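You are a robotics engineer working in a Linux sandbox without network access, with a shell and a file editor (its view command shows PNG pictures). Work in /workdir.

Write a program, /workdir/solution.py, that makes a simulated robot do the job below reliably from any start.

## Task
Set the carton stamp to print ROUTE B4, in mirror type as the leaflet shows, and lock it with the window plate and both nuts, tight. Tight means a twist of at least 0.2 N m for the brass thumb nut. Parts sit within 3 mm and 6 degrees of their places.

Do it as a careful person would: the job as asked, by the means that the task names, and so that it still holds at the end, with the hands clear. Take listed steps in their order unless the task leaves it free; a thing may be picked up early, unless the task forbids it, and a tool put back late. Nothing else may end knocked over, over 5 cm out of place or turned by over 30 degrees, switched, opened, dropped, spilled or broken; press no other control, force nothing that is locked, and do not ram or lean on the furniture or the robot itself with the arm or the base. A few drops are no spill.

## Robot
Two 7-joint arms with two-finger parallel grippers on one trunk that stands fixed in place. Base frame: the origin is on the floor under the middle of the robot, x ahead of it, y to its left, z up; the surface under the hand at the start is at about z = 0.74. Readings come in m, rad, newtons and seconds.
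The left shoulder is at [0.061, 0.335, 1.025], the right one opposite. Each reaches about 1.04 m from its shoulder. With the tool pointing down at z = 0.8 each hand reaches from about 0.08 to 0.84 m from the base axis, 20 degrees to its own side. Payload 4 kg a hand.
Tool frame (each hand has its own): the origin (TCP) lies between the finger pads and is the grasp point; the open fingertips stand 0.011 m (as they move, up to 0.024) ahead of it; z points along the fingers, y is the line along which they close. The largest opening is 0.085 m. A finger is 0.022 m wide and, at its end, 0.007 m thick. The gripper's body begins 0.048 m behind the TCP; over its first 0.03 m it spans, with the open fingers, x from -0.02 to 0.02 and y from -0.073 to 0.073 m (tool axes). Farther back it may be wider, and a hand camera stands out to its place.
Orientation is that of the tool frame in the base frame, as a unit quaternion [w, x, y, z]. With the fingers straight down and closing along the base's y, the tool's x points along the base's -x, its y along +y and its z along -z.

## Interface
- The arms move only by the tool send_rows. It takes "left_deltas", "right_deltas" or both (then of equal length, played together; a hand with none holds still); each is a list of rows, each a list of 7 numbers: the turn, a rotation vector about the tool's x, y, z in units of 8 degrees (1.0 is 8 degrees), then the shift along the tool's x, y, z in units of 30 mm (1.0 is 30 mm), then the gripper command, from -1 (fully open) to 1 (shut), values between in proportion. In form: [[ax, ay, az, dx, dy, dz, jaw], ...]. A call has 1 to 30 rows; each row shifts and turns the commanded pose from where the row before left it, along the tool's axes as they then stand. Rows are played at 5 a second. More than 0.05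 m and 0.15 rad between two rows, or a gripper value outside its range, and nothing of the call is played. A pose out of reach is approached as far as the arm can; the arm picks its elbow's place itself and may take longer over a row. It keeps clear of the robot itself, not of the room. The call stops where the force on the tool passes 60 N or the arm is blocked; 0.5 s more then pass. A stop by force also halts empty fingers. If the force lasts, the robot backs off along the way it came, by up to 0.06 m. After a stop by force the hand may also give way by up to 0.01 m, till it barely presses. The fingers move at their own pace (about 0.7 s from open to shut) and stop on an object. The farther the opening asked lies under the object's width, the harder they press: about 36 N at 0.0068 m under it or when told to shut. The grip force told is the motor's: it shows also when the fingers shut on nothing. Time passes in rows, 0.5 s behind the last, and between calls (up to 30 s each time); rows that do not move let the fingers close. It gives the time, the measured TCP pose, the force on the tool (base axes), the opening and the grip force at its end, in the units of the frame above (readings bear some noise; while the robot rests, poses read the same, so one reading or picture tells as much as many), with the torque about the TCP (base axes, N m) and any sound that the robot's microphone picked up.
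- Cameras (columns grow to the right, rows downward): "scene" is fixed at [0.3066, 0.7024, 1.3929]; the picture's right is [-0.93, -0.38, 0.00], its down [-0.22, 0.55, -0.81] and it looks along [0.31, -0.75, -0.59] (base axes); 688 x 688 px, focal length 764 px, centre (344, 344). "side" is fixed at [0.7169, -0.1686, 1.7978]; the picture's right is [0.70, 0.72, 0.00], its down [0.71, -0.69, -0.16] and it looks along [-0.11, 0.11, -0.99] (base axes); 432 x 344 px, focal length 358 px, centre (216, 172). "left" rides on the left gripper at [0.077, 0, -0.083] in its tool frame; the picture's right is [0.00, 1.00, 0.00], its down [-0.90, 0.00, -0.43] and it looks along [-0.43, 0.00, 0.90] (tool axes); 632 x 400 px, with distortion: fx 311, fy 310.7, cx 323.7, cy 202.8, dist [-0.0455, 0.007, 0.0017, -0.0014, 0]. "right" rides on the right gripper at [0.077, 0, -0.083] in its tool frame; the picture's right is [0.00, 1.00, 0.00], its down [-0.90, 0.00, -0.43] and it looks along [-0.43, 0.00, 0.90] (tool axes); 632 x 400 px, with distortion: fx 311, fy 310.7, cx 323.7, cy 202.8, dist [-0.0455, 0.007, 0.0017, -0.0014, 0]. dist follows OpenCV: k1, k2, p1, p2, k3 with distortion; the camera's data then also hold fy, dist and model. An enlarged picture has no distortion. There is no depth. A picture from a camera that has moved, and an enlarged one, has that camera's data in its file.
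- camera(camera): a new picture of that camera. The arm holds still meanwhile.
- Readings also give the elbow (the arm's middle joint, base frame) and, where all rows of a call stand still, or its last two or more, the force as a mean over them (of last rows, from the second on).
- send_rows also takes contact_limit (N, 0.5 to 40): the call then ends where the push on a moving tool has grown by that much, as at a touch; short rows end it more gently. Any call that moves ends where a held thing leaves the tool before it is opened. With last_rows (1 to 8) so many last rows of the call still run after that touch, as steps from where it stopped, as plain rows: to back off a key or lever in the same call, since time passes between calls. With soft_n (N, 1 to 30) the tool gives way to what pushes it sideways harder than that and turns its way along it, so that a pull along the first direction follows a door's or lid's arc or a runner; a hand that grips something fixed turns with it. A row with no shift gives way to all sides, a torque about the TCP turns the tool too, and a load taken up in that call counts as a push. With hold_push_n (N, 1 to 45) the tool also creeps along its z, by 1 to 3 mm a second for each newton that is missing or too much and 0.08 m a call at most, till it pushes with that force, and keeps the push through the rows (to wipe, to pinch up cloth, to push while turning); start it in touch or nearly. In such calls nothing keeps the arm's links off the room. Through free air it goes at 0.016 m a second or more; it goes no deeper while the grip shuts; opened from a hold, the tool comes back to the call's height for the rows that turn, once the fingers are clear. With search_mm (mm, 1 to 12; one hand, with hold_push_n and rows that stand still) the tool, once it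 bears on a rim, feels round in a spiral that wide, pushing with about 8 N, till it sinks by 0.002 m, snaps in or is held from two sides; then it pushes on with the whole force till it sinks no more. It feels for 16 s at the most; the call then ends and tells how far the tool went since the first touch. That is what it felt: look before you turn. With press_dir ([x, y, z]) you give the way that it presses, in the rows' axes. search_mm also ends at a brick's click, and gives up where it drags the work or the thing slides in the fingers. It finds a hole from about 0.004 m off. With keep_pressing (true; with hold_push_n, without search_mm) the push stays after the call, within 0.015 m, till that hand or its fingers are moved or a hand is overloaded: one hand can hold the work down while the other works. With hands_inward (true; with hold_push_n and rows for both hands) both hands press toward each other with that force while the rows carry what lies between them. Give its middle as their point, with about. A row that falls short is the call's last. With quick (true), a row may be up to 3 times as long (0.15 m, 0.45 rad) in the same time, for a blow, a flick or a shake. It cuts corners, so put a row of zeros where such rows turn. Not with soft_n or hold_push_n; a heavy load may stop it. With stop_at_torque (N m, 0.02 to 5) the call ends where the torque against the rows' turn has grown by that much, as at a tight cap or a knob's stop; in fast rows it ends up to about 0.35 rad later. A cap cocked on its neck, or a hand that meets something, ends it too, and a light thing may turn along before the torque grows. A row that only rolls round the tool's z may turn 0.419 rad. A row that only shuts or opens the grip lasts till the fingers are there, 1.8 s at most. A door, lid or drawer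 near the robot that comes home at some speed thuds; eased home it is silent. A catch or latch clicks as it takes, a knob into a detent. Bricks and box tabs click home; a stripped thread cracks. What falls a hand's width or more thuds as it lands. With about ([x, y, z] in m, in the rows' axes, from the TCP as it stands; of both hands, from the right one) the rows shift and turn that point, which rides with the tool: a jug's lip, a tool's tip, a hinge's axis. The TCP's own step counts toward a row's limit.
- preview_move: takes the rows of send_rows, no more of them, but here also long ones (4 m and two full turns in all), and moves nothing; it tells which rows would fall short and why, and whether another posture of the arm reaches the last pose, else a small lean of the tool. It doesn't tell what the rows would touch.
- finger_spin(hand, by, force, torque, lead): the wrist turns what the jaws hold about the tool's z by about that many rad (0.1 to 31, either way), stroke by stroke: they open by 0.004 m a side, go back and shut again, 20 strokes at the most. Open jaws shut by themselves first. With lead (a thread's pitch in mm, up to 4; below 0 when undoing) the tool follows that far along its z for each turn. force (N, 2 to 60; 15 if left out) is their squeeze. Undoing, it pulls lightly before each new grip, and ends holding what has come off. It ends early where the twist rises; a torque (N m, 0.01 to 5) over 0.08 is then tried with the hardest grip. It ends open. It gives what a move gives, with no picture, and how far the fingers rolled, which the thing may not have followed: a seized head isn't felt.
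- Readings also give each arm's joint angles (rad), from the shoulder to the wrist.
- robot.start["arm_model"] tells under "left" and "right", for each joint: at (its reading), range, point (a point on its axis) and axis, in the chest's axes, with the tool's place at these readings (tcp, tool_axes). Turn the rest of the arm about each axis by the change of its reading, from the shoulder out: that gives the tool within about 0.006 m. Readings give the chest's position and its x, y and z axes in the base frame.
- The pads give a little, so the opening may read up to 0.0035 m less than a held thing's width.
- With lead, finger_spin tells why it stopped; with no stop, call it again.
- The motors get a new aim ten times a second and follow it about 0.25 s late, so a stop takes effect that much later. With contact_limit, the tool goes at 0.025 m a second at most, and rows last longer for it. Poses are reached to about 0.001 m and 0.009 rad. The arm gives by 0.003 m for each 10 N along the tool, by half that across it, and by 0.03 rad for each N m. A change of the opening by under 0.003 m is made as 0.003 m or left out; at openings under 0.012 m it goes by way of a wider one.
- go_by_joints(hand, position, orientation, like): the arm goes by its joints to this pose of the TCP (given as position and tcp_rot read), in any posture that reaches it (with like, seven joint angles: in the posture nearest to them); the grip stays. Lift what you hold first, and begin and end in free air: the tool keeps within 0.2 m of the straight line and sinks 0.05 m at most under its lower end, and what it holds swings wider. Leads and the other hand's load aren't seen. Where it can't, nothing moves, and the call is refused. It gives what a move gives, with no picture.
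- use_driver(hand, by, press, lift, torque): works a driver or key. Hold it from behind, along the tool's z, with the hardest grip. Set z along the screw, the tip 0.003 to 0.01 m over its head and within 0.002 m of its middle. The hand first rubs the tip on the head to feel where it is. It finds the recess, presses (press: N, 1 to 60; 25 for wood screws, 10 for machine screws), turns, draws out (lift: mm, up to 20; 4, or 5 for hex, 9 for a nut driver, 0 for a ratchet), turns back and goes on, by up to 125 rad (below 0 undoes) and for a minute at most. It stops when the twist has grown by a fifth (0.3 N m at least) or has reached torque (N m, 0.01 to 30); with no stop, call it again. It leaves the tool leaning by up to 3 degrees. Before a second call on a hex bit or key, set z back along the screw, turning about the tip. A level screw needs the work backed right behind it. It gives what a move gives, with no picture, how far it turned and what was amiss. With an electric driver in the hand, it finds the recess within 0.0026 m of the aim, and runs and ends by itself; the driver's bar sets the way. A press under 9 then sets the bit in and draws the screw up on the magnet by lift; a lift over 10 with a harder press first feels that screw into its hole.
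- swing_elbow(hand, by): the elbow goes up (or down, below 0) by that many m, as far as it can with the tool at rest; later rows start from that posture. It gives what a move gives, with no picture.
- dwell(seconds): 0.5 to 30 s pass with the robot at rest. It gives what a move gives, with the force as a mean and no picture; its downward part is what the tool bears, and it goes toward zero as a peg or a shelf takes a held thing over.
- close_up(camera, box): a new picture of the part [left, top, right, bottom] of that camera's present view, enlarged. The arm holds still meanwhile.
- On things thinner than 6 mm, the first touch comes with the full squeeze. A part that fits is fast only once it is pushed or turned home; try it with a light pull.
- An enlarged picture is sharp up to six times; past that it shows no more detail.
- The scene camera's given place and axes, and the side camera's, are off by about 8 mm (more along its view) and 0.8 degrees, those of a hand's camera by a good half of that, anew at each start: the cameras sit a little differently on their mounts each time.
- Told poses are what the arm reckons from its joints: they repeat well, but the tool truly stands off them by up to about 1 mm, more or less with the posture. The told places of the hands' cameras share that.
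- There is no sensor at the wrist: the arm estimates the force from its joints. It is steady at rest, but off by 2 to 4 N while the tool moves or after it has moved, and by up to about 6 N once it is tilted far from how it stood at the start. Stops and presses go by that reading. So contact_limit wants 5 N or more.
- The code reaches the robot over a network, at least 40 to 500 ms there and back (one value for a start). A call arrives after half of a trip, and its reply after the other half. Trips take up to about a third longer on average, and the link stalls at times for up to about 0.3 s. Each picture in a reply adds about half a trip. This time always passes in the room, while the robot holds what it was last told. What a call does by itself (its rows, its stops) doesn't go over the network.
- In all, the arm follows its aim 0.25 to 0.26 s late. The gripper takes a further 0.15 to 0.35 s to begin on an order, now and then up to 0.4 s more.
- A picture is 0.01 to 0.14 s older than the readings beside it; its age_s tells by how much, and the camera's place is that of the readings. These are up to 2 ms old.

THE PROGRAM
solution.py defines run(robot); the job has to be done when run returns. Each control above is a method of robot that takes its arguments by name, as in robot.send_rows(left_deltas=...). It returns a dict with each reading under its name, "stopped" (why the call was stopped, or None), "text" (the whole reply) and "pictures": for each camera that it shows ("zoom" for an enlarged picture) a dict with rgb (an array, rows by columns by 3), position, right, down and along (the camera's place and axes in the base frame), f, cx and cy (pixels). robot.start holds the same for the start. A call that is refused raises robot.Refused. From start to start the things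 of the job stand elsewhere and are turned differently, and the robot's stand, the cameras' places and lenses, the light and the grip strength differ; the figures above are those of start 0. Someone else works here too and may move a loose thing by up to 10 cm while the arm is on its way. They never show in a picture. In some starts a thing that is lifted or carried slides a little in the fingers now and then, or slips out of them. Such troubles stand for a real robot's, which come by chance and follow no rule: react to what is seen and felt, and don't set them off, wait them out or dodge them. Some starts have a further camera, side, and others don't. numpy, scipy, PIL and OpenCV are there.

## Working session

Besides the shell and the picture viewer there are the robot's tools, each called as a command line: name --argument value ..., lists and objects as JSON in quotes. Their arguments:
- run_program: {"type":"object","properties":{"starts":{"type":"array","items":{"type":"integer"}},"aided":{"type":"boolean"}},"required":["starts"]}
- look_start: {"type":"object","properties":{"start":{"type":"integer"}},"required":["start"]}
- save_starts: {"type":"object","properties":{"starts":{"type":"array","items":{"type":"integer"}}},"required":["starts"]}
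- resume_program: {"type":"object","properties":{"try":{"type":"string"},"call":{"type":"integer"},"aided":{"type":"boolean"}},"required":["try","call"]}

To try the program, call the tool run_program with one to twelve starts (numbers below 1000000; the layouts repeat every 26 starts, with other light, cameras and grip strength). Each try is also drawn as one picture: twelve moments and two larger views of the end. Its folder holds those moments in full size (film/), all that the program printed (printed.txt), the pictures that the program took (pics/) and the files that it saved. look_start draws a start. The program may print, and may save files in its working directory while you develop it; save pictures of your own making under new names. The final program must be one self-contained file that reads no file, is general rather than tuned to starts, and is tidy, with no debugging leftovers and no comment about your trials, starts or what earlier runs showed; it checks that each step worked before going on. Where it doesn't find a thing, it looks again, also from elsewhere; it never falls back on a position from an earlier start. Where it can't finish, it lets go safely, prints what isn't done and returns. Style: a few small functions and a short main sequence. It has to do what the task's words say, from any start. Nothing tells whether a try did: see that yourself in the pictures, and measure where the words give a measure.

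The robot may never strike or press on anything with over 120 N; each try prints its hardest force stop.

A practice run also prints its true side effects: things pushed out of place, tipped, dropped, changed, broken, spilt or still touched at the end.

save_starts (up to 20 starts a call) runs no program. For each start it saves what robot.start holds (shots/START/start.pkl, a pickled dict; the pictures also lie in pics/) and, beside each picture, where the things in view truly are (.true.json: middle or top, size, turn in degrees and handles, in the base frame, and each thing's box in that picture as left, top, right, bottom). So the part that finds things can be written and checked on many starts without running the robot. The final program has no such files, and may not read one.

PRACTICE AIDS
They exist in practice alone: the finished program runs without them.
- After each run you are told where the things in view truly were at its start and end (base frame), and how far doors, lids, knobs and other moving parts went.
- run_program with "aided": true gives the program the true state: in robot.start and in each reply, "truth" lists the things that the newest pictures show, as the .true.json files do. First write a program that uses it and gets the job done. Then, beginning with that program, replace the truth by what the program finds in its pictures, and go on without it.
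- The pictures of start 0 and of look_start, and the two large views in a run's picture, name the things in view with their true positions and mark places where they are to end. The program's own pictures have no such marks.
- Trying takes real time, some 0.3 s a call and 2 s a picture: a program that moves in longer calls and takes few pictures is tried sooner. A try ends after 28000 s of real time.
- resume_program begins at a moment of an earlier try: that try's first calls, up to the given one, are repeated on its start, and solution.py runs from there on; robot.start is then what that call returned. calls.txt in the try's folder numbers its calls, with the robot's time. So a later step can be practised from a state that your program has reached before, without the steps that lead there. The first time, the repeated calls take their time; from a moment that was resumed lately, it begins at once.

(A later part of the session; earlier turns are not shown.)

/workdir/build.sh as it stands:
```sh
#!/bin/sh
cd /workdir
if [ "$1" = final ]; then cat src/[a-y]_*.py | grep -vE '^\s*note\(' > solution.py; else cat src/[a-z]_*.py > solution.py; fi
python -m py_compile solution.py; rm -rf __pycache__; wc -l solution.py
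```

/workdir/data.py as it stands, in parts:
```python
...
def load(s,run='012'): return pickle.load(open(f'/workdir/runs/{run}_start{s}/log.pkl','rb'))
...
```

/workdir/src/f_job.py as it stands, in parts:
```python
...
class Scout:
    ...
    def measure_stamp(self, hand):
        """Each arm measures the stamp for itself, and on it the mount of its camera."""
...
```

View /workdir/runs/039_start5000/film.png

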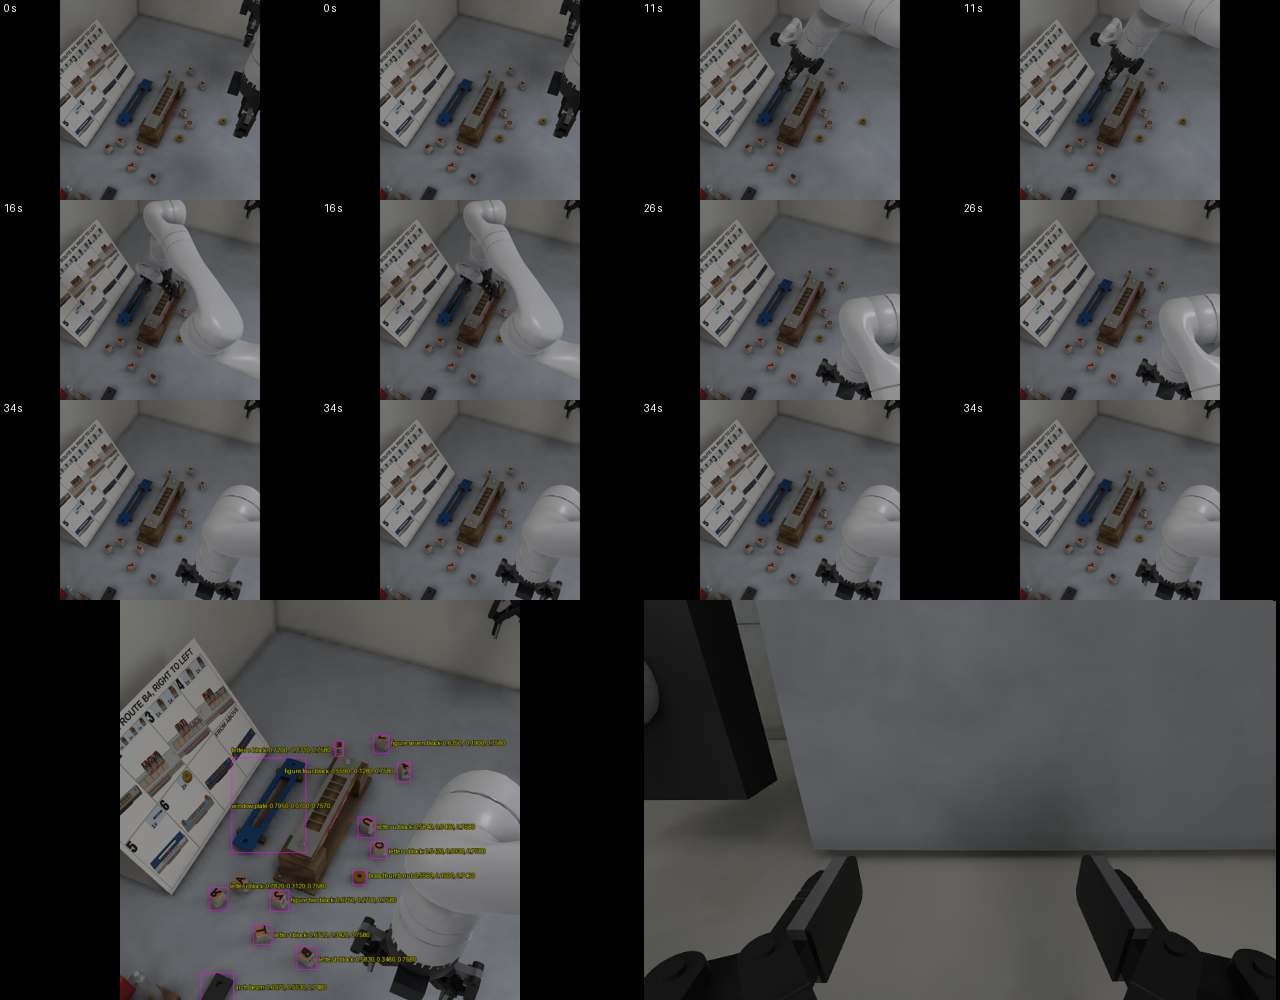

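```bash
cd /workdir && cat src/z_dev.py; cat ev.sh dv.sh; ls src tmp | head -80
```

```text
import pickle, traceback, time as _time
_LOG = []
_F = open('dev.txt', 'w')
_R = {'t': 0, 'n': 0, 'truth': None}
def _fmt(x):
    if isinstance(x, (float, np.floating)): return '%.4g' % x
    if isinstance(x, np.ndarray): return np.array2string(x, precision=3 if abs(x).max() < 1 and len(x) == 3 and x[2] > 0.7 else 1, suppress_small=True)
    if isinstance(x, (tuple, list)): return '(' + ' '.join(map(_fmt, x)) + ')'
    return str(x).replace('stopped in ', '')[:90]
def note(*a):
    _F.write('#%d t%.0f ' % (_R['n'], _R['t']) + ' '.join(map(_fmt, a)) + '\n'); _F.flush()
    _LOG.append(('note', _R['n'], a))
class _Spy:
    def __init__(self, robot): self._r = robot; self.start = robot.start; self.Refused = robot.Refused
    def __getattr__(self, name):
        f = getattr(self._r, name)
        def g(**k):
            r = f(**k); _R['n'] += 1; _R['t'] = r.get('t', _R['t'])
            _LOG.append((name, _R['n'], {a: b for a, b in k.items()}, {a: b for a, b in r.items() if a != 'pictures'}, {c: {a: b for a, b in p.items() if a != 'rgb'} for c, p in r.get('pictures', {}).items()}))
            if 'pictures' in r and 'zoom' in r['pictures']: _PICS[_R['n']] = cv2.imencode('.png', r['pictures']['zoom']['rgb'])[1]
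            s = r.get('stopped')
            if s and 'changed by as much' not in s and 'sank' not in s and 'twist' not in s: note('STOP', name, s)
            return r
        return g
_PICS = {}
DROP = {}
SKIP = ()
_play = Hand.play
_D = {'rng': None, 'load': None, 'left': None, 'done': {}}
def _dropping(self, way, **options):
    load = self.load
    if load is not None and DROP and not options and load.final and self.aim[2, 3] + way[-1][2, 3] > 1.68:
        name = load.thing.name
        if _D['load'] is not load:
            _D['load'], _D['left'] = load, None
            if _D['done'].get(name, 0) < DROP.get(name, 0):
                _D['done'][name] = _D['done'].get(name, 0) + 1
                _D['left'] = _D['rng'].integers(3, 10 + max(int(gap(load.origin, load.goal)[0] / 0.035), int(gap(load.origin, load.goal)[1] / 7)))
        if _D['left'] is not None:
            if _D['left'] < len(way) or way[-1][2, 3] < self.aim[2, 3] - 0.01:
                k = max(1, min(int(_D['left']), len(way) - 1)); _D['left'] = None; self.load = None
                _play(self, way[:k]); self.jaw = 1 - 2 * (self.width + 0.012) / 0.085; _play(self, (way[k:] + way[-1:] * 4)[:4]); self.jaw = 1
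                note('INJECTED', name); raise Lost
            _D['left'] -= len(way)
    return _play(self, way, **options)
Hand.play = _dropping
ONSTUD = False
_spin = Hand.spin
def _spinning(self, by, torque, force=15):
    if ONSTUD and self.load:
        _D['stud'] = _D.get('stud', 0) + 1
        if _D['stud'] <= 2: note('INJECTED on stud'); raise Lost
    return _spin(self, by, torque, force)
Hand.spin = _spinning
_run = run
_Job = Job
class Job(_Job):
    def __init__(self, robot):
        _Job.__init__(self, robot); _R['job'] = self
        for name in SKIP: setattr(self, name, lambda *a: None)
def run(robot):
    _D['rng'] = np.random.default_rng(int(abs(robot.start['left_position'][0]) * 1e6))
    try:
        _run(_Spy(robot))
    except Exception:
        note('CRASH'); _F.write(traceback.format_exc()); _F.flush(); print(traceback.format_exc()[-300:])
    finally:
        j = _R['job']
        pickle.dump(dict(log=_LOG, pics=_PICS, cal={h.name: (h.white, h.correction, h.stamp) for h in j.hands}), open('log.pkl', 'wb'))
#!/bin/sh
# ev.sh RUNNUMBER: the unusual events of each start
for d in /workdir/runs/$1_*; do echo "== $(basename $d): $(grep -E 'LOST|FAILED|gone|CRASH|INJECTED|no longer|STOP|gripped \w+ 0 ' $d/dev.txt | grep -v 'left the tool' | sed 's/ t[0-9]* / /' | cut -c1-70 | head -${2:-8} | tr '\n' ';')"; done
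#!/bin/sh
# dv.sh RUN [from-pattern]
grep -v -E " set |follow| nut 0\.[0-9]+ [01]| label " /workdir/runs/$1/dev.txt | sed -n "/${2:-.}/,\$p" | cut -c1-${3:-130}
src:
a_geometry.py
b_vision.py
c_find.py
d_hand.py
e_plan.py
f_job.py
z_dev.py

tmp:
00_stamp.png
01_stampz.png
02_stamp.png
03_stampz.png
04_stamp.png
05_stampz.png
06_stamp.png
07_stampz.png
08_stamp.png
09_stampz.png
10_stamp.png
11_stampz.png
12_stamp.png
13_stampz.png
14_stamp.png
15_stampz.png
16_U.png
17_U.png
18_U.png
19_U.png
20_U.png
21_nut.png
22_nut.png
23_finger.png
24_finger.png
25_finger.png
26_finger.png
27_finger.png
28_plate.png
29_plate.png
30_grip.png
31_grip.png
a.png
a.txt
b.txt
dev.txt
f_job_old.py
final_a.py
final_b.py
src_023
src_029
src_v1
src_v2a
```

```bash
cd /workdir && ./build.sh && cat >> solution.py <<'EOF'
SKIP = ('set_type', 'lay_plate', 'lock', 'tidy_up')
class Job(Job):
    def get_ready(self):
        self.measure_stamp(self.hands[0])
EOF
grep -n 'note(' src/d_hand.py src/f_job.py | head -40
```

```text
1481 solution.py
src/d_hand.py:102:                note('tuck', self.elbow)
src/d_hand.py:104:                note('tucked', self.elbow)
src/d_hand.py:183:        note('spin', by, torque, reply['fingers rolled'], self.stopped, self.width, self.at[2, 3] * 1000 - 800)
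src/f_job.py:67:                    bench.note(plate)
src/f_job.py:78:                        bench.note(thing)
src/f_job.py:92:            self.bench.note(thing)
src/f_job.py:110:                note('strays', name, strays)
src/f_job.py:128:            note('label', contrast)
src/f_job.py:145:            note('seen', thing.name, gap(now, thing.pose))
src/f_job.py:148:            note('gone', thing.name)
src/f_job.py:177:        note('touch', peck[:2] * 1000, (hand.at - target)[:3, 3] * 1000, slack * 1000)
src/f_job.py:220:            note('no longer fits', there)
src/f_job.py:229:        note('gripped', thing.name, hand.width, (hand.at - target)[:3, 3] * 1000)
src/f_job.py:257:                note('LOST', name, load.hand.at[:3, 3])
src/f_job.py:263:                note('FAILED', str(trouble))
src/f_job.py:290:        note('height', height * 1000)
src/f_job.py:302:                note('set', score, name, gap(seen, top))
```

run_program --starts '[5000,5008]' --aided true

```text
start 5000: the program ran to its end; ended at 34 s after 11 calls; force stops 0; side effects: none; picture: runs/040_start5000/film.png
truly, at the start (base frame, m): letter r block middle [0.782, 0.312, 0.758], turned -11.0 degrees; letter o block middle [0.542, 0.093, 0.758], turned -65.0 degrees; letter u block middle [0.584, 0.049, 0.758], turned 79.0 degrees; letter t block middle [0.672, 0.342, 0.758], turned 127.0 degrees; letter e block middle [0.72, -0.131, 0.758], turned -154.0 degrees; letter b block middle [0.583, 0.346, 0.758], turned -103.0 degrees; figure four block middle [0.559, -0.128, 0.758], turned -143.0 degrees; window plate middle [0.795, 0.07, 0.757], turned -90.0 degrees; brass thumb nut middle [0.556, 0.16, 0.746], turned -154.0 degrees; brass thumb nut middle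 [0.422, 0.016, 0.746], turned 65.0 degrees; figure seven block middle [0.635, -0.19, 0.758], turned -95.0 degrees; carton stamp middle [0.665, 0.07, 0.795], turned -90.0 degrees
truly, at the end (base frame, m): letter r block middle [0.782, 0.312, 0.758], turned -11.0 degrees; letter o block middle [0.542, 0.093, 0.758], turned -65.0 degrees; letter u block middle [0.584, 0.049, 0.758], turned 79.0 degrees; letter t block middle [0.672, 0.342, 0.758], turned 127.0 degrees; letter e block middle [0.72, -0.131, 0.758], turned -154.0 degrees; letter b block middle [0.583, 0.346, 0.758], turned -103.0 degrees; figure four block middle [0.559, -0.128, 0.758], turned -143.0 degrees; window plate middle [0.795, 0.07, 0.757], turned -90.0 degrees; brass thumb nut middle [0.556, 0.16, 0.746], turned -154.0 degrees; brass thumb nut middle [0.422, 0.016, 0.746], turned 65.0 degrees; black thumb nut middle [0.575, 0.582, 0.746], turned 90.0 degrees; figure two block middle [0.675, 0.27, 0.758], turned -96.0 degrees; figure seven block middle [0.635, -0.19, 0.758], turned -95.0 degrees; black thumb nut middle [0.633, 0.582, 0.746], turned 90.0 degrees; black thumb nut middle [0.575, 0.64, 0.746], turned 90.0 degrees; arch beam middle [0.697, 0.553, 0.748], turned -90.0 degrees
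Stopped: the left hand did not get where it was sent (out of reach). Not done: finding the stamp and the parts, setting the R, setting the O, setting the U, setting the T, setting the E, setting the B, setting the 4, laying the plate, tightening the nuts, tidying up.

start 5008: the program ran to its end; ended at 34 s after 12 calls; force stops 0; side effects: none; picture: runs/040_start5008/film.png
truly, at the start (base frame, m): letter r block middle [0.622, 0.305, 0.758], turned -110.0 degrees; letter o block middle [0.53, -0.024, 0.758], turned 8.0 degrees; letter u block middle [0.481, -0.054, 0.758], turned 123.0 degrees; letter t block middle [0.764, 0.408, 0.758], turned 90.0 degrees; letter e block middle [0.74, 0.049, 0.758], turned 161.0 degrees; letter b block middle [0.602, 0.357, 0.758], turned -135.0 degrees; figure four block middle [0.524, -0.18, 0.758], turned -121.0 degrees; window plate middle [0.795, 0.07, 0.757], turned -90.0 degrees; brass thumb nut middle [0.702, 0.38, 0.746], turned -127.0 degrees; brass thumb nut middle [0.471, 0.041, 0.746], turned -171.0 degrees; carton stamp middle [0.665, 0.07, 0.795], turned -90.0 degrees; figure seven block middle [0.635, -0.19, 0.758], turned -95.0 degrees
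truly, at the end (base frame, m): letter r block middle [0.622, 0.305, 0.758], turned -110.0 degrees; letter o block middle [0.53, -0.024, 0.758], turned 8.0 degrees; letter u block middle [0.481, -0.054, 0.758], turned 123.0 degrees; letter t block middle [0.764, 0.408, 0.758], turned 90.0 degrees; letter e block middle [0.74, 0.049, 0.758], turned 161.0 degrees; letter b block middle [0.602, 0.357, 0.758], turned -135.0 degrees; figure four block middle [0.524, -0.18, 0.758], turned -121.0 degrees; window plate middle [0.795, 0.07, 0.757], turned -90.0 degrees; brass thumb nut middle [0.702, 0.38, 0.746], turned -127.0 degrees; brass thumb nut middle [0.471, 0.041, 0.746], turned -171.0 degrees; black thumb nut middle [0.575, 0.582, 0.746], turned 90.0 degrees; figure two block middle [0.675, 0.27, 0.758], turned -96.0 degrees; figure seven block middle [0.635, -0.19, 0.758], turned -95.0 degrees; black thumb nut middle [0.633, 0.582, 0.746], turned 90.0 degrees; black thumb nut middle [0.575, 0.64, 0.746], turned 90.0 degrees; arch beam middle [0.697, 0.553, 0.748], turned -90.0 degrees
Stopped: the left hand did not get where it was sent (out of reach). Not done: finding the stamp and the parts, setting the R, setting the O, setting the U, setting the T, setting the E, setting the B, setting the 4, laying the plate, tightening the nuts, tidying up.
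```

```bash
cd /workdir && cat > t60.py <<'EOF'
import pickle, sys, numpy as np
np.set_printoptions(precision=3, suppress=True, linewidth=200)
for r in sys.argv[1:]:
    L = pickle.load(open(f'runs/{r}/log.pkl','rb'))
    print('==', r)
    for e in L['log'][:30]:
        if e[0]=='note': print('   note', e[2]); continue
        name,n,k,rep,pics = e
        side = 'left' if 'left_deltas' in k or k.get('hand')=='left' or k.get('camera')=='left' else 'right'
        rows = k.get(side+'_deltas')
        if side+'_position' in rep:
            print(n, name, side, len(rows) if rows else '', np.array(rep[side+'_position']), np.array(rep[side+'_tcp_rot']), np.array(rep[side+'_joint angles']), np.array(rep[side+'_elbow']), rep.get('stopped'))
            if rows and ('short' in rep['text'] or 'reach' in rep['text']): print('      ', rep['text'][:400].replace('\n',' | '))
        else: print(n, name)
EOF
python t60.py 040_start5000 040_start5008
python - <<'EOF'
import pickle, numpy as np
s = pickle.load(open('/workdir/shots/0/start.pkl','rb'))
for j in s['arm_model']['left']['joints'] if isinstance(s['arm_model']['left'], dict) and 'joints' in s['arm_model']['left'] else [s['arm_model']['left']]: print(j)
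EOF
```

```text
== 040_start5000
1 send_rows right 10 [ 0.425 -0.321  1.001] [0.    0.531 0.847 0.   ] [-0.335  0.215 -0.435  1.792  0.098  1.157  1.89 ] [ 0.14  -0.364  1.436] None
2 send_rows right 5 [ 0.419 -0.39   0.98 ] [-0.002  0.707  0.708 -0.001] [-0.419  0.227 -0.305  1.84   0.075  1.089  1.658] [ 0.143 -0.373  1.435] None
3 send_rows left 30 [0.67 0.17 1.06] [-0.001  0.976  0.002  0.216] [ 2.955 -0.592  2.293  1.29   0.719  1.103 -0.714] [0.29  0.357 1.377] None
4 send_rows left 1 [0.67  0.17  1.061] [ 0.     0.976 -0.002  0.217] [ 2.95  -0.59   2.288  1.29   0.717  1.103 -0.703] [0.289 0.358 1.377] None
5 close_up
6 send_rows left 18 [0.666 0.11  0.925] [0.02  0.775 0.631 0.022] [ 3.061 -1.201  1.665  0.941  1.257  1.674 -2.231] [0.45  0.349 1.183] None
       t: 16.7 | left_position: [0.666, 0.1097, 0.9247] | left_tcp_rot: [0.02, 0.775, 0.631, 0.022] | left_ft_force: [-0.5, -0.5, -1.3] | left_torque: [0.05, 0.02, -0.1] | left_grip_width: 0.0852 | left_grasp_force: 0.1 | left_joint angles: [3.061, -1.201, 1.665, 0.941, 1.257, 1.674, -2.231] | left_elbow: [0.4498, 0.3492, 1.183] | left hand out of reach, approached as far as the arm can: row 15 (row 15: joint 1 at its end
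7 send_rows left 4 [0.667 0.11  0.924] [0.019 0.77  0.637 0.022] [ 3.063 -1.199  1.672  0.937  1.255  1.67  -2.243] [0.45  0.348 1.183] None
       t: 17.6 | left_position: [0.6672, 0.1096, 0.924] | left_tcp_rot: [0.019, 0.77, 0.637, 0.022] | left_ft_force: [-0.9, -0.9, -1.2] | left_torque: [0.09, -0.15, -0.13] | left_grip_width: 0.0852 | left_grasp_force: 0.1 | left_joint angles: [3.063, -1.199, 1.672, 0.937, 1.255, 1.67, -2.243] | left_elbow: [0.4499, 0.3478, 1.1827] | left hand out of reach, approached as far as the arm can: row 1 (row 1: joint 1 at its end
8 send_rows left 4 [0.667 0.11  0.923] [0.018 0.763 0.646 0.018] [ 3.065 -1.203  1.674  0.927  1.25   1.674 -2.258] [0.45  0.348 1.182] None
       t: 18.6 | left_position: [0.6673, 0.1102, 0.9226] | left_tcp_rot: [0.018, 0.763, 0.646, 0.018] | left_ft_force: [-0.2, -0.2, -2.0] | left_torque: [0.01, -0.02, -0.01] | left_grip_width: 0.0852 | left_grasp_force: 0.1 | left_joint angles: [3.065, -1.203, 1.674, 0.927, 1.25, 1.674, -2.258] | left_elbow: [0.4498, 0.3479, 1.182] | left hand out of reach, approached as far as the arm can: row 1 (row 1: joint 1 at its en
9 send_rows left 2 [0.668 0.112 0.93 ] [0.021 0.761 0.649 0.018] [ 3.061 -1.192  1.669  0.922  1.244  1.681 -2.257] [0.448 0.349 1.186] None
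10 send_rows left 27 [0.42  0.389 0.982] [-0.001 -0.706  0.708  0.002] [ 2.08  -1.061  1.196  1.868  0.967  1.738  0.618] [0.246 0.644 1.235] None
11 go_by_joints left  [0.42 0.39 0.98] [-0.002  0.708 -0.706  0.001] [-0.873  0.33  -0.913  1.829  0.29   1.121  1.428] [0.138 0.436 1.425] None
== 040_start5008
1 send_rows right 10 [ 0.43 -0.3   1.01] [0.    0.533 0.846 0.002] [ 0.054  0.19  -0.028  1.768  0.003  1.18   1.936] [ 0.14  -0.331  1.438] None
2 send_rows right 5 [ 0.42  -0.39   0.979] [0.001 0.707 0.707 0.   ] [-0.079  0.208  0.105  1.852 -0.021  1.084  1.763] [ 0.147 -0.342  1.436] None
3 send_rows left 30 [0.67 0.17 1.06] [ 0.     0.977 -0.001  0.215] [ 2.948 -0.595  2.285  1.286  0.719  1.107 -0.707] [0.291 0.359 1.376] None
4 send_rows left 1 [0.67 0.17 1.06] [-0.001  0.977  0.003  0.215] [ 2.953 -0.593  2.288  1.286  0.721  1.108 -0.716] [0.29  0.358 1.376] None
5 close_up
6 send_rows left 18 [0.67  0.115 0.92 ] [0.017 0.758 0.651 0.017] [ 3.06  -1.248  1.578  0.92   1.342  1.724 -2.276] [0.457 0.351 1.164] None
       t: 15.9 | left_position: [0.6698, 0.1146, 0.9199] | left_tcp_rot: [0.017, 0.758, 0.651, 0.017] | left_ft_force: [0.2, 0.3, -1.2] | left_torque: [0.17, -0.09, -0.12] | left_grip_width: 0.0851 | left_grasp_force: 0.0 | left_joint angles: [3.06, -1.248, 1.578, 0.92, 1.342, 1.724, -2.276] | left_elbow: [0.457, 0.351, 1.164] | left hand out of reach, approached as far as the arm can: row 16 (row 16: joint 1 at its end (
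7 send_rows left 3 [0.669 0.115 0.919] [0.017 0.753 0.657 0.018] [ 3.058 -1.248  1.581  0.927  1.339  1.721 -2.295] [0.457 0.352 1.164] None
       t: 16.7 | left_position: [0.6694, 0.1152, 0.9186] | left_tcp_rot: [0.017, 0.753, 0.657, 0.018] | left_ft_force: [0.6, -0.1, -1.1] | left_torque: [0.29, -0.06, -0.11] | left_grip_width: 0.0851 | left_grasp_force: 0.0 | left_joint angles: [3.058, -1.248, 1.581, 0.927, 1.339, 1.721, -2.295] | left_elbow: [0.4569, 0.3519, 1.164] | left hand out of reach, approached as far as the arm can: row 1 (row 1: joint 1 at its en
8 send_rows left 3 [0.67  0.116 0.917] [0.016 0.748 0.663 0.015] [ 3.058 -1.251  1.583  0.92   1.337  1.721 -2.306] [0.457 0.351 1.163] None
       t: 17.5 | left_position: [0.6701, 0.1155, 0.9173] | left_tcp_rot: [0.016, 0.748, 0.663, 0.015] | left_ft_force: [0.3, -1.0, -0.1] | left_torque: [0.47, -0.06, -0.01] | left_grip_width: 0.0851 | left_grasp_force: 0.0 | left_joint angles: [3.058, -1.251, 1.583, 0.92, 1.337, 1.721, -2.306] | left_elbow: [0.457, 0.3511, 1.163] | left hand out of reach, approached as far as the arm can: row 1 (row 1: joint 1 at its end 
9 send_rows left 2 [0.67  0.117 0.924] [0.016 0.748 0.663 0.014] [ 3.06  -1.241  1.581  0.909  1.332  1.731 -2.297] [0.456 0.351 1.167] None
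       t: 18.2 | left_position: [0.6703, 0.1165, 0.9238] | left_tcp_rot: [0.016, 0.748, 0.663, 0.014] | left_ft_force: [0.7, 1.0, -1.7] | left_torque: [0.2, -0.04, 0.0] | left_grip_width: 0.0851 | left_grasp_force: 0.0 | left_joint angles: [3.06, -1.241, 1.581, 0.909, 1.332, 1.731, -2.297] | left_elbow: [0.456, 0.3511, 1.1671] | left hand out of reach, approached as far as the arm can: row 1 (row 1: joint 1 at its end (1 
10 send_rows left 2 [0.672 0.118 0.931] [0.016 0.745 0.666 0.015] [ 3.065 -1.232  1.581  0.888  1.328  1.742 -2.292] [0.455 0.348 1.171] None
11 send_rows left 27 [0.419 0.389 0.979] [ 0.002 -0.705  0.709  0.001] [ 2.086 -1.082  1.18   1.881  0.981  1.751  0.6  ] [0.25  0.646 1.228] None
12 go_by_joints left  [0.42  0.39  0.981] [ 0.001  0.708 -0.706 -0.001] [-0.862  0.332 -0.901  1.824  0.286  1.124  1.429] [0.14  0.435 1.424] None
{'at': [0.11327, 0.33667, -0.55868, 1.30498, 0.17628, 1.54636, 2.49303], 'range': [[-3.05433, 3.05433], [-2.19911, 2.19911], [-3.05433, 3.05433], [0.03491, 2.53073], [-3.05433, 3.05433], [-2.04204, 2.04204], [-3.05433, 3.05433]], 'point': [[0.06, 0.33, -0.1284], [0.0606, 0.3353, 0.0], [0.1304, 0.3338, 0.1986], [0.1957, 0.321, 0.3982], [0.3577, 0.1898, 0.3947], [0.4419, 0.1255, 0.3923], [0.4421, 0.1252, 0.2249]], 'axis': [[0.0, 0.0, -1.0], [0.1129, 0.9936, 0.0], [0.3283, -0.0373, 0.9438], [0.5929, 0.786, -0.1752], [0.7957, -0.6053, -0.0224], [0.6054, 0.7959, 0.0001], [0.0017, -0.0012, -1.0]], 'slides': [False, False, False, False, False, False, False], 'tcp': [0.4424, 0.125, 0.0828], 'tool_axes': [[-1.0, 0.0018, -0.0017], [0.0018, 1.0, -0.0012], [0.0017, -0.0012, -1.0]]}
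```

save_starts --starts '[5000,5008,5001,5002,5003,5004,5005,5006,5007,5009,5010,5011,4000,4001,4002,4003,4004,4005,4023,4025]'

```text
shots/5000: start.pkl, pics/000_scene.true.json, pics/000_right.true.json, pics/000_left.true.json, pics/000_side.true.json
shots/5008: start.pkl, pics/000_scene.true.json, pics/000_right.true.json, pics/000_left.true.json, pics/000_side.true.json
shots/5001: start.pkl, pics/000_scene.true.json, pics/000_right.true.json, pics/000_left.true.json, pics/000_side.true.json
shots/5002: start.pkl, pics/000_scene.true.json, pics/000_right.true.json, pics/000_left.true.json, pics/000_side.true.json
shots/5003: start.pkl, pics/000_scene.true.json, pics/000_right.true.json, pics/000_left.true.json, pics/000_side.true.json
shots/5004: start.pkl, pics/000_scene.true.json, pics/000_right.true.json, pics/000_left.true.json, pics/000_side.true.json
shots/5005: start.pkl, pics/000_scene.true.json, pics/000_right.true.json, pics/000_left.true.json, pics/000_side.true.json
shots/5006: start.pkl, pics/000_scene.true.json, pics/000_right.true.json, pics/000_left.true.json, pics/000_side.true.json
shots/5007: start.pkl, pics/000_scene.true.json, pics/000_right.true.json, pics/000_left.true.json, pics/000_side.true.json
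shots/5009: start.pkl, pics/000_scene.true.json, pics/000_right.true.json, pics/000_left.true.json, pics/000_side.true.json
shots/5010: start.pkl, pics/000_scene.true.json, pics/000_right.true.json, pics/000_left.true.json, pics/000_side.true.json
shots/5011: start.pkl, pics/000_scene.true.json, pics/000_right.true.json, pics/000_left.true.json, pics/000_side.true.json
shots/4000: start.pkl, pics/000_scene.true.json, pics/000_right.true.json, pics/000_left.true.json, pics/000_side.true.json
shots/4001: start.pkl, pics/000_scene.true.json, pics/000_right.true.json, pics/000_left.true.json, pics/000_side.true.json
shots/4002: start.pkl, pics/000_scene.true.json, pics/000_right.true.json, pics/000_left.true.json, pics/000_side.true.json
shots/4003: start.pkl, pics/000_scene.true.json, pics/000_right.true.json, pics/000_left.true.json, pics/000_side.true.json
shots/4004: start.pkl, pics/000_scene.true.json, pics/000_right.true.json, pics/000_left.true.json, pics/000_side.true.json
shots/4005: start.pkl, pics/000_scene.true.json, pics/000_right.true.json, pics/000_left.true.json, pics/000_side.true.json
shots/4023: start.pkl, pics/000_scene.true.json, pics/000_right.true.json, pics/000_left.true.json, pics/000_side.true.json
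shots/4025: start.pkl, pics/000_scene.true.json, pics/000_right.true.json, pics/000_left.true.json, pics/000_side.true.json
```

```bash
cd /workdir && cat > t61.py <<'EOF'
import pickle, sys, glob, numpy as np
np.set_printoptions(precision=2, suppress=True, linewidth=200)
J = {'left':[], 'right':[]}
for f in sorted(glob.glob('runs/0[23]*/log.pkl')):
    try: L = pickle.load(open(f,'rb'))
    except Exception as e: print(f, e); continue
    js = {'left':[], 'right':[]}; short = []
    for e in L['log']:
        if e[0]=='note': continue
        name,n,k,rep,pics = e
        for side in js:
            if side+'_joint angles' in rep: js[side].append(rep[side+'_joint angles'])
        t = rep.get('text','')
        if 'out of reach' in t: short.append((n, t[t.index('out of reach')-11:][:150].split('(')[-2:][0][:45]))
    if not js['left']: continue
    out = []
    for side in js:
        a = np.array(js[side]); J[side].append(a)
        out.append((a[:,0].min(), a[:,0].max(), a[:,1].min(), abs(a[:,2]).max()))
    o = np.array(out)
    if abs(o[:,:2]).max() > 2.0 or short: print(f[5:-8], o[0], o[1], short[:3], len(short))
for side in J:
    a = np.vstack(J[side]); print(side, len(a)); print(np.percentile(a, [0, 0.1, 1, 50, 99, 99.9, 100], axis=0))
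EOF
python t61.py | tail -70
```

```text
021_start53 [-0.57  0.91  0.2   0.96] [-0.99  0.68  0.2   1.27] [(145, 'row 25: joint 6 at its end '), (146, 'row 1: joint 6 at its end '), (147, 'row 1: joint 6 at its end ')] 3
022_start37 [-0.43  0.82  0.06  0.74] [-0.35  1.27  0.2   0.79] [(37, 'right hand out of reach, approached as far as')] 1
022_start72 [-1.09  0.75  0.22  1.53] [-0.38  1.29  0.2   0.97] [(36, 'right hand out of reach, approached as far as'), (177, 'right hand out of reach, approached as far as')] 2
023_start104 [-0.45  0.7   0.21  1.16] [-0.48  0.81  0.2   0.75] [(1, 'right hand out of reach, approached as far as'), (3, 'right hand out of reach, approached as far as'), (36, 'right hand out of reach, approached as far as')] 3
023_start110 [-0.15  0.77  0.2   0.62] [-0.76  0.69  0.15  1.15] [(1, 'right hand out of reach, approached as far as'), (3, 'right hand out of reach, approached as far as'), (40, 'right hand out of reach, approached as far as')] 3
023_start111 [-0.45  0.84  0.2   0.57] [-0.43  0.89  0.21  0.86] [(1, 'right hand out of reach, approached as far as')] 1
023_start112 [-0.47  0.73  0.2   0.63] [-0.41  0.8   0.2   0.49] [(37, 'right hand out of reach, approached as far as')] 1
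023_start114 [-0.42  0.91  0.22  1.05] [-0.43  0.75  0.11  0.57] [(1, 'right hand out of reach, approached as far as')] 1
023_start116 [-0.73  1.62  0.21  1.29] [-0.48  0.64  0.21  0.57] [(2, 'right hand out of reach, approached as far as'), (42, 'right hand out of reach, approached as far as')] 2
023_start117 [-0.47  1.04  0.2   0.82] [-0.65  0.59  0.21  1.05] [(1, 'right hand out of reach, approached as far as'), (3, 'right hand out of reach, approached as far as'), (38, 'right hand out of reach, approached as far as')] 3
023_start118 [-0.54  1.39  0.2   0.67] [-0.47  0.76  0.2   0.59] [(35, 'right hand out of reach, approached as far as')] 1
023_start119 [-0.46  0.75  0.21  0.45] [-0.57  0.61  0.21  0.93] [(1, 'right hand out of reach, approached as far as'), (3, 'right hand out of reach, approached as far as'), (40, 'right hand out of reach, approached as far as')] 3
026_start110 [-0.56  0.77  0.2   0.62] [-0.76  0.73  0.15  1.26] [(1, 'right hand out of reach, approached as far as'), (3, 'right hand out of reach, approached as far as'), (40, 'right hand out of reach, approached as far as')] 3
027_start118 [-0.51  1.04  0.2   0.67] [-0.47  0.75  0.2   0.59] [(37, 'right hand out of reach, approached as far as')] 1
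028_start2003 [-0.46  0.89  0.21  0.59] [-0.65  0.8   0.2   1.04] [(1, 'right hand out of reach, approached as far as'), (3, 'right hand out of reach, approached as far as'), (39, 'right hand out of reach, approached as far as')] 3
028_start2007 [-0.48  0.87  0.2   0.83] [-0.45  0.76  0.2   0.72] [(1, 'right hand out of reach, approached as far as'), (3, 'right hand out of reach, approached as far as'), (38, 'right hand out of reach, approached as far as')] 3
028_start2019 [-0.5   0.83  0.22  0.99] [-0.3   0.97  0.21  0.6 ] [(1, 'right hand out of reach, approached as far as')] 1
028_start2020 [-0.14  0.96  0.17  0.67] [-0.29  0.85  0.2   0.65] [(1, 'right hand out of reach, approached as far as')] 1
028_start2021 [-0.47  0.89  0.21  0.5 ] [-0.42  0.7   0.2   0.57] [(1, 'right hand out of reach, approached as far as')] 1
028_start2023 [-0.51  0.97  0.2   0.78] [-0.48  0.61  0.21  0.65] [(1, 'right hand out of reach, approached as far as')] 1
028_start2024 [-1.03  0.73  0.2   1.19] [-0.55  0.64  0.2   0.89] [(1, 'right hand out of reach, approached as far as'), (3, 'right hand out of reach, approached as far as'), (40, 'right hand out of reach, approached as far as')] 3
029_start2990 [-0.44  0.73  0.21  0.69] [-0.46  0.87  0.2   0.62] [(1, 'right hand out of reach, approached as far as')] 1
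029_start2991 [-0.47  0.81  0.21  0.79] [-0.49  0.86  0.19  0.55] [(2, 'right hand out of reach, approached as far as'), (41, 'right hand out of reach, approached as far as')] 2
029_start2997 [-0.48  0.71  0.21  0.78] [-0.36  0.92  0.21  0.91] [(1, 'right hand out of reach, approached as far as')] 1
029_start3000 [-0.46  0.93  0.2   0.5 ] [-0.49  0.87  0.19  0.81] [(1, 'right hand out of reach, approached as far as'), (3, 'right hand out of reach, approached as far as'), (40, 'right hand out of reach, approached as far as')] 3
029_start3001 [-0.58  0.73  0.21  0.71] [-0.36  1.27  0.2   0.79] [(37, 'right hand out of reach, approached as far as')] 1
029_start3002 [-0.47  1.64  0.21  0.98] [-0.43  0.67  0.21  0.58] [(40, 'right hand out of reach, approached as far as')] 1
029_start3010 [-0.53  0.87  0.21  0.74] [-0.37  0.77  0.18  0.51] [(36, 'right hand out of reach, approached as far as')] 1
029_start3012 [-0.48  0.72  0.2   0.66] [-0.52  0.64  0.17  0.83] [(1, 'right hand out of reach, approached as far as'), (3, 'right hand out of reach, approached as far as'), (40, 'right hand out of reach, approached as far as')] 3
029_start3014 [-0.44  0.95  0.2   0.88] [-0.51  0.65  0.21  0.76] [(1, 'right hand out of reach, approached as far as'), (3, 'right hand out of reach, approached as far as'), (39, 'right hand out of reach, approached as far as')] 3
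036_start4013 [-0.42  1.38  0.2   0.72] [-0.49  0.73  0.21  0.65] [(1, 'right hand out of reach, approached as far as'), (3, 'right hand out of reach, approached as far as'), (40, 'right hand out of reach, approached as far as')] 3
037_start2990 [-0.45  0.75  0.2   0.73] [-0.49  0.89  0.2   0.62] [(1, 'right hand out of reach, approached as far as')] 1
037_start4013 [-0.98  1.61  0.2   1.25] [-0.5   0.87  0.2   0.73] [(1, 'right hand out of reach, approached as far as'), (3, 'right hand out of reach, approached as far as'), (40, 'right hand out of reach, approached as far as')] 3
038_start4013 [-0.41  1.37  0.2   0.72] [-0.5   0.76  0.21  0.66] [(1, 'right hand out of reach, approached as far as'), (3, 'right hand out of reach, approached as far as'), (40, 'right hand out of reach, approached as far as')] 3
left 17145
[[-1.1   0.06 -1.77  0.17 -1.71 -1.11 -2.89]
 [-1.09  0.2  -1.57  0.25 -0.93  0.22 -2.18]
 [-1.02  0.2  -1.18  0.28 -0.65  0.65 -2.01]
 [ 0.06  0.29 -0.11  1.83  0.04  1.09  1.63]
 [ 0.89  1.29  0.68  1.87  0.77  1.68  2.72]
 [ 1.4   1.4   1.01  2.1   1.75  1.83  2.89]
 [ 1.64  1.45  1.22  2.42  2.96  1.92  3.  ]]
right 17145
[[-0.99 -0.44 -1.27  0.25 -1.78  0.01 -2.94]
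 [-0.85  0.19 -0.91  0.26 -1.03  0.4  -2.71]
 [-0.6   0.2  -0.64  0.29 -0.52  0.7  -2.49]
 [ 0.06  0.23 -0.08  1.84  0.03  1.09  1.65]
 [ 0.81  1.24  0.63  1.86  0.44  1.7   2.32]
 [ 1.25  1.35  0.88  1.99  0.64  1.82  2.8 ]
 [ 2.    1.41  1.86  2.29  0.78  2.05  3.07]]
```

```bash
cd /workdir && python - <<'EOF'
import pickle, glob, numpy as np
np.set_printoptions(precision=2, suppress=True, linewidth=200)
for f in sorted(glob.glob('shots/*/start.pkl'), key=lambda f:int(f.split('/')[1])):
    s = pickle.load(open(f,'rb')); n=int(f.split('/')[1])
    print(f'{n:6d} {n%26:2d}', np.array(s['left_position']), np.array(s['left_joint angles']), np.array(s['right_position']), np.array(s['right_joint angles']))
EOF
python - <<'EOF'
import pickle
L = pickle.load(open('/workdir/runs/038_start4013/log.pkl','rb'))
for e in L['log']:
    if e[0]!='note' and 'out of reach' in e[3].get('text',''):
        t=e[3]['text']; print(e[1], t[t.index('out of reach')-11:][:400])
EOF
```

```text
     0  0 [0.44 0.13 1.11] [ 0.11  0.34 -0.56  1.31  0.18  1.55  2.49] [ 0.48 -0.26  1.06] [-0.56  0.48 -1.15  1.47  0.44  1.47  2.56]
     1  1 [0.43 0.17 1.09] [-0.07  0.27 -0.65  1.45  0.16  1.48  2.57] [ 0.45 -0.3   1.08] [-0.75  0.46 -1.28  1.5   0.44  1.5   2.62]
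     2  2 [0.4  0.23 1.13] [-0.12  0.12 -0.47  1.48  0.06  1.56  2.79] [ 0.45 -0.12  1.04] [ 0.1   0.38 -0.58  1.46  0.21  1.36  2.44]
     3  3 [0.43 0.16 1.09] [-0.16  0.32 -0.81  1.45  0.23  1.48  2.49] [ 0.41 -0.21  1.13] [-0.38  0.22 -0.91  1.42  0.17  1.58  2.63]
     4  4 [0.41 0.21 1.09] [-0.63  0.47 -1.47  1.53  0.46  1.57  2.31] [ 0.48 -0.25  1.07] [-0.59  0.6  -1.36  1.41  0.58  1.58  2.42]
     5  5 [0.41 0.21 1.1 ] [-0.23  0.18 -0.67  1.52  0.11  1.48  2.7 ] [ 0.44 -0.15  1.13] [ 0.08  0.29 -0.53  1.28  0.15  1.61  2.55]
     6  6 [0.45 0.12 1.09] [ 0.12  0.36 -0.58  1.33  0.19  1.51  2.46] [ 0.41 -0.21  1.09] [-0.61  0.36 -1.29  1.55  0.34  1.49  2.45]
     7  7 [0.45 0.11 1.06] [ 0.17  0.37 -0.51  1.39  0.18  1.42  2.46] [ 0.41 -0.21  1.14] [-0.47  0.28 -1.1   1.37  0.25  1.64  2.54]
     8  8 [0.41 0.21 1.11] [ 0.04  0.15 -0.34  1.49  0.05  1.51  2.76] [ 0.43 -0.16  1.14] [ 0.    0.27 -0.59  1.3   0.15  1.61  2.57]
     9  9 [0.45 0.1  1.09] [ 0.23  0.37 -0.45  1.29  0.16  1.52  2.48] [ 0.46 -0.3   1.05] [-0.78  0.56 -1.39  1.58  0.55  1.47  2.5 ]
    10 10 [0.42 0.18 1.09] [-0.12  0.26 -0.67  1.47  0.16  1.47  2.59] [ 0.42 -0.19  1.09] [-0.38  0.33 -1.04  1.5   0.28  1.48  2.48]
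    11 11 [0.39 0.24 1.12] [ 2.3  -0.59  1.3   1.57  0.57  1.72  2.18] [ 0.45 -0.11  1.07] [ 0.2   0.36 -0.46  1.37  0.16  1.45  2.48]
    12 12 [0.41 0.2  1.07] [-0.19  0.23 -0.69  1.57  0.15  1.4   2.63] [ 0.43 -0.16  1.09] [-0.08  0.31 -0.72  1.44  0.21  1.47  2.5 ]
    13 13 [0.43 0.17 1.12] [-0.23  0.32 -0.91  1.37  0.25  1.57  2.49] [ 0.49 -0.24  1.06] [-0.48  0.5  -1.09  1.44  0.45  1.46  2.53]
    14 14 [0.49 0.23 1.04] [-0.29  0.46 -0.81  1.46  0.33  1.37  2.61] [ 0.42 -0.18  1.07] [-0.29  0.31 -0.92  1.54  0.26  1.41  2.5 ]
    15 15 [0.43 0.16 1.1 ] [-0.14  0.33 -0.81  1.4   0.23  1.51  2.48] [ 0.39 -0.25  1.13] [-0.85  0.4  -1.59  1.51  0.4   1.63  2.43]
    16 16 [0.4  0.23 1.11] [-0.43  0.15 -0.84  1.53  0.12  1.51  2.74] [ 0.44 -0.13  1.09] [ 0.08  0.33 -0.58  1.38  0.18  1.48  2.5 ]
    17 17 [0.42 0.19 1.07] [-0.18  0.24 -0.69  1.56  0.15  1.4   2.62] [ 0.44 -0.13  1.08] [ 0.09  0.34 -0.57  1.39  0.18  1.46  2.49]
    18 18 [0.41 0.22 1.14] [-0.04  0.14 -0.42  1.42  0.06  1.59  2.76] [ 0.44 -0.12  1.1 ] [ 0.14  0.35 -0.53  1.31  0.17  1.53  2.48]
    19 19 [0.45 0.1  1.06] [ 0.31  0.37 -0.33  1.37  0.12  1.42  2.5 ] [ 0.38 -0.26  1.12] [ 2.12 -0.54  1.24  1.62  0.51  1.7   2.28]
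    20 20 [0.4  0.22 1.11] [-0.7   0.47 -1.55  1.52  0.47  1.6   2.31] [ 0.43 -0.17  1.13] [-0.05  0.25 -0.61  1.36  0.14  1.58  2.6 ]
    21 21 [0.5  0.2  1.05] [-0.33  0.58 -1.07  1.36  0.5   1.49  2.43] [ 0.41 -0.21  1.09] [-0.38  0.23 -0.9   1.53  0.18  1.47  2.63]
    22 22 [0.43 0.16 1.07] [-0.28  0.41 -1.06  1.49  0.36  1.45  2.36] [ 0.42 -0.19  1.09] [-0.28  0.26 -0.84  1.51  0.2   1.45  2.57]
    23 23 [0.43 0.17 1.12] [-0.09  0.26 -0.66  1.37  0.16  1.57  2.58] [ 0.42 -0.19  1.13] [-0.26  0.27 -0.87  1.39  0.21  1.58  2.55]
    24 24 [0.43 0.15 1.1 ] [ 0.01  0.3  -0.59  1.4   0.16  1.5   2.54] [ 0.5  -0.22  1.04] [-0.36  0.52 -1.    1.43  0.44  1.42  2.51]
    25 25 [0.43 0.16 1.1 ] [ 0.09  0.27 -0.46  1.39  0.12  1.51  2.6 ] [ 0.4  -0.23  1.14] [-0.49  0.18 -0.95  1.44  0.15  1.59  2.69]
    26  0 [0.49 0.24 1.07] [-0.12  0.34 -0.46  1.41  0.15  1.43  2.8 ] [ 0.42 -0.19  1.14] [-0.13  0.23 -0.67  1.35  0.14  1.6   2.62]
    27  1 [0.45 0.11 1.11] [ 0.21  0.35 -0.47  1.27  0.15  1.56  2.49] [ 0.42 -0.19  1.09] [-0.2   0.26 -0.76  1.5   0.18  1.46  2.58]
    52  0 [0.49 0.24 1.07] [-0.33  0.41 -0.82  1.4   0.3   1.46  2.66] [ 0.43 -0.16  1.06] [-0.16  0.32 -0.79  1.52  0.23  1.39  2.49]
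  1000 12 [0.5  0.21 1.05] [-0.24  0.47 -0.81  1.39  0.34  1.42  2.59] [ 0.44 -0.13  1.08] [ 0.08  0.34 -0.58  1.4   0.18  1.46  2.49]
  1012 24 [0.43 0.17 1.13] [-0.12  0.28 -0.73  1.33  0.18  1.6   2.55] [ 0.4  -0.22  1.11] [-0.67  0.33 -1.32  1.51  0.32  1.54  2.49]
  4000 22 [0.44 0.13 1.09] [ 0.02  0.34 -0.66  1.38  0.21  1.49  2.47] [ 0.42 -0.18  1.07] [-0.32  0.31 -0.94  1.56  0.26  1.4   2.5 ]
  4001 23 [0.41 0.22 1.12] [ 0.04  0.13 -0.31  1.49  0.04  1.53  2.79] [ 0.51 -0.19  1.04] [-0.18  0.52 -0.81  1.36  0.38  1.41  2.52]
  4002 24 [0.45 0.11 1.04] [ 0.15  0.39 -0.54  1.46  0.2   1.35  2.44] [ 0.48 -0.25  1.07] [-0.5   0.52 -1.17  1.4   0.48  1.53  2.51]
  4003 25 [0.44 0.15 1.06] [-0.07  0.35 -0.74  1.49  0.24  1.4   2.46] [ 0.41 -0.21  1.1 ] [-0.59  0.35 -1.29  1.51  0.34  1.53  2.45]
  4004  0 [0.43 0.17 1.14] [ 0.01  0.24 -0.54  1.31  0.13  1.62  2.61] [ 0.43 -0.16  1.11] [-0.05  0.29 -0.67  1.38  0.18  1.54  2.54]
  4005  1 [0.44 0.12 1.12] [ 0.22  0.33 -0.43  1.26  0.13  1.58  2.52] [ 0.48 -0.25  1.06] [-0.5   0.51 -1.12  1.45  0.46  1.47  2.53]
  4023 19 [0.36 0.09 1.14] [ 0.48  0.18 -0.22  1.35  0.04  1.61  2.44] [ 0.46 -0.28  1.05] [-0.71  0.56 -1.36  1.53  0.55  1.49  2.48]
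  4025 21 [0.51 0.18 1.04] [-0.03  0.47 -0.56  1.34  0.25  1.4   2.62] [ 0.4  -0.23  1.12] [-0.74  0.42 -1.53  1.49  0.42  1.63  2.38]
  5000  8 [0.39 0.24 1.11] [ 2.26 -0.59  1.28  1.61  0.57  1.7   2.19] [ 0.44 -0.15  1.06] [-0.06  0.35 -0.73  1.5   0.24  1.38  2.46]
  5001  9 [0.45 0.08 1.05] [ 0.32  0.41 -0.37  1.36  0.15  1.4   2.45] [ 0.46 -0.29  1.1 ] [-0.74  0.56 -1.45  1.43  0.56  1.63  2.49]
  5002 10 [0.52 0.16 1.04] [-0.02  0.51 -0.63  1.3   0.3   1.43  2.55] [ 0.4  -0.23  1.14] [-0.72  0.42 -1.53  1.44  0.42  1.67  2.38]
  5003 11 [0.49 0.23 1.04] [-0.23  0.41 -0.68  1.45  0.25  1.38  2.69] [ 0.43 -0.16  1.13] [ 0.01  0.28 -0.59  1.31  0.15  1.6   2.56]
  5004 12 [0.5  0.22 1.05] [-0.37  0.54 -1.06  1.39  0.47  1.48  2.48] [ 0.44 -0.14  1.08] [-0.01  0.35 -0.7   1.41  0.23  1.46  2.46]
  5005 13 [0.48 0.26 1.04] [-0.17  0.33 -0.46  1.53  0.15  1.32  2.83] [ 0.42 -0.19  1.14] [-0.23  0.26 -0.82  1.34  0.19  1.62  2.58]
  5006 14 [0.47 0.27 1.04] [-0.4   0.36 -0.77  1.53  0.26  1.35  2.74] [ 0.45 -0.11  1.13] [ 0.24  0.35 -0.43  1.21  0.14  1.62  2.5 ]
  5007 15 [0.45 0.11 1.07] [ 0.21  0.35 -0.43  1.38  0.15  1.44  2.5 ] [ 0.45 -0.31  1.07] [-0.84  0.56 -1.47  1.54  0.56  1.54  2.51]
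  5008 16 [0.37 0.27 1.14] [ 2.18 -0.65  1.1   1.58  0.59  1.84  2.15] [ 0.45 -0.07  1.08] [ 0.38  0.4  -0.31  1.25  0.12  1.51  2.46]
  5009 17 [0.41 0.21 1.14] [-0.07  0.16 -0.49  1.39  0.08  1.6   2.72] [ 0.42 -0.19  1.07] [-0.43  0.39 -1.18  1.54  0.36  1.45  2.39]
  5010 18 [0.49 0.24 1.07] [-0.09  0.33 -0.41  1.41  0.13  1.43  2.82] [ 0.42 -0.19  1.09] [-0.43  0.33 -1.08  1.51  0.29  1.48  2.48]
  5011 19 [0.45 0.08 1.07] [ 0.33  0.4  -0.38  1.31  0.14  1.46  2.45] [ 0.48 -0.26  1.07] [-0.62  0.61 -1.4   1.43  0.6   1.58  2.41]
500011  5 [0.51 0.18 1.04] [-0.02  0.46 -0.54  1.34  0.23  1.4   2.63] [ 0.42 -0.18  1.09] [-0.3   0.33 -0.97  1.46  0.27  1.49  2.47]
1 right hand out of reach, approached as far as the arm can: row 1
chest position: [-0.0, 0.0001, 1.0248]
chest axes: [[1.0, 0.0, 0.0], [0.0, 1.0, 0.0], [0.0, 0.0, 1.0]]
3 right hand out of reach, approached as far as the arm can: row 1
chest position: [-0.0, 0.0001, 1.0248]
chest axes: [[1.0, 0.0, 0.0], [0.0, 1.0, 0.0], [0.0, 0.0, 1.0]]
40 right hand out of reach, approached as far as the arm can: row 1
chest position: [-0.0, 0.0001, 1.0248]
chest axes: [[1.0, 0.0, 0.0], [0.0, 1.0, 0.0], [0.0, 0.0, 1.0]]
```

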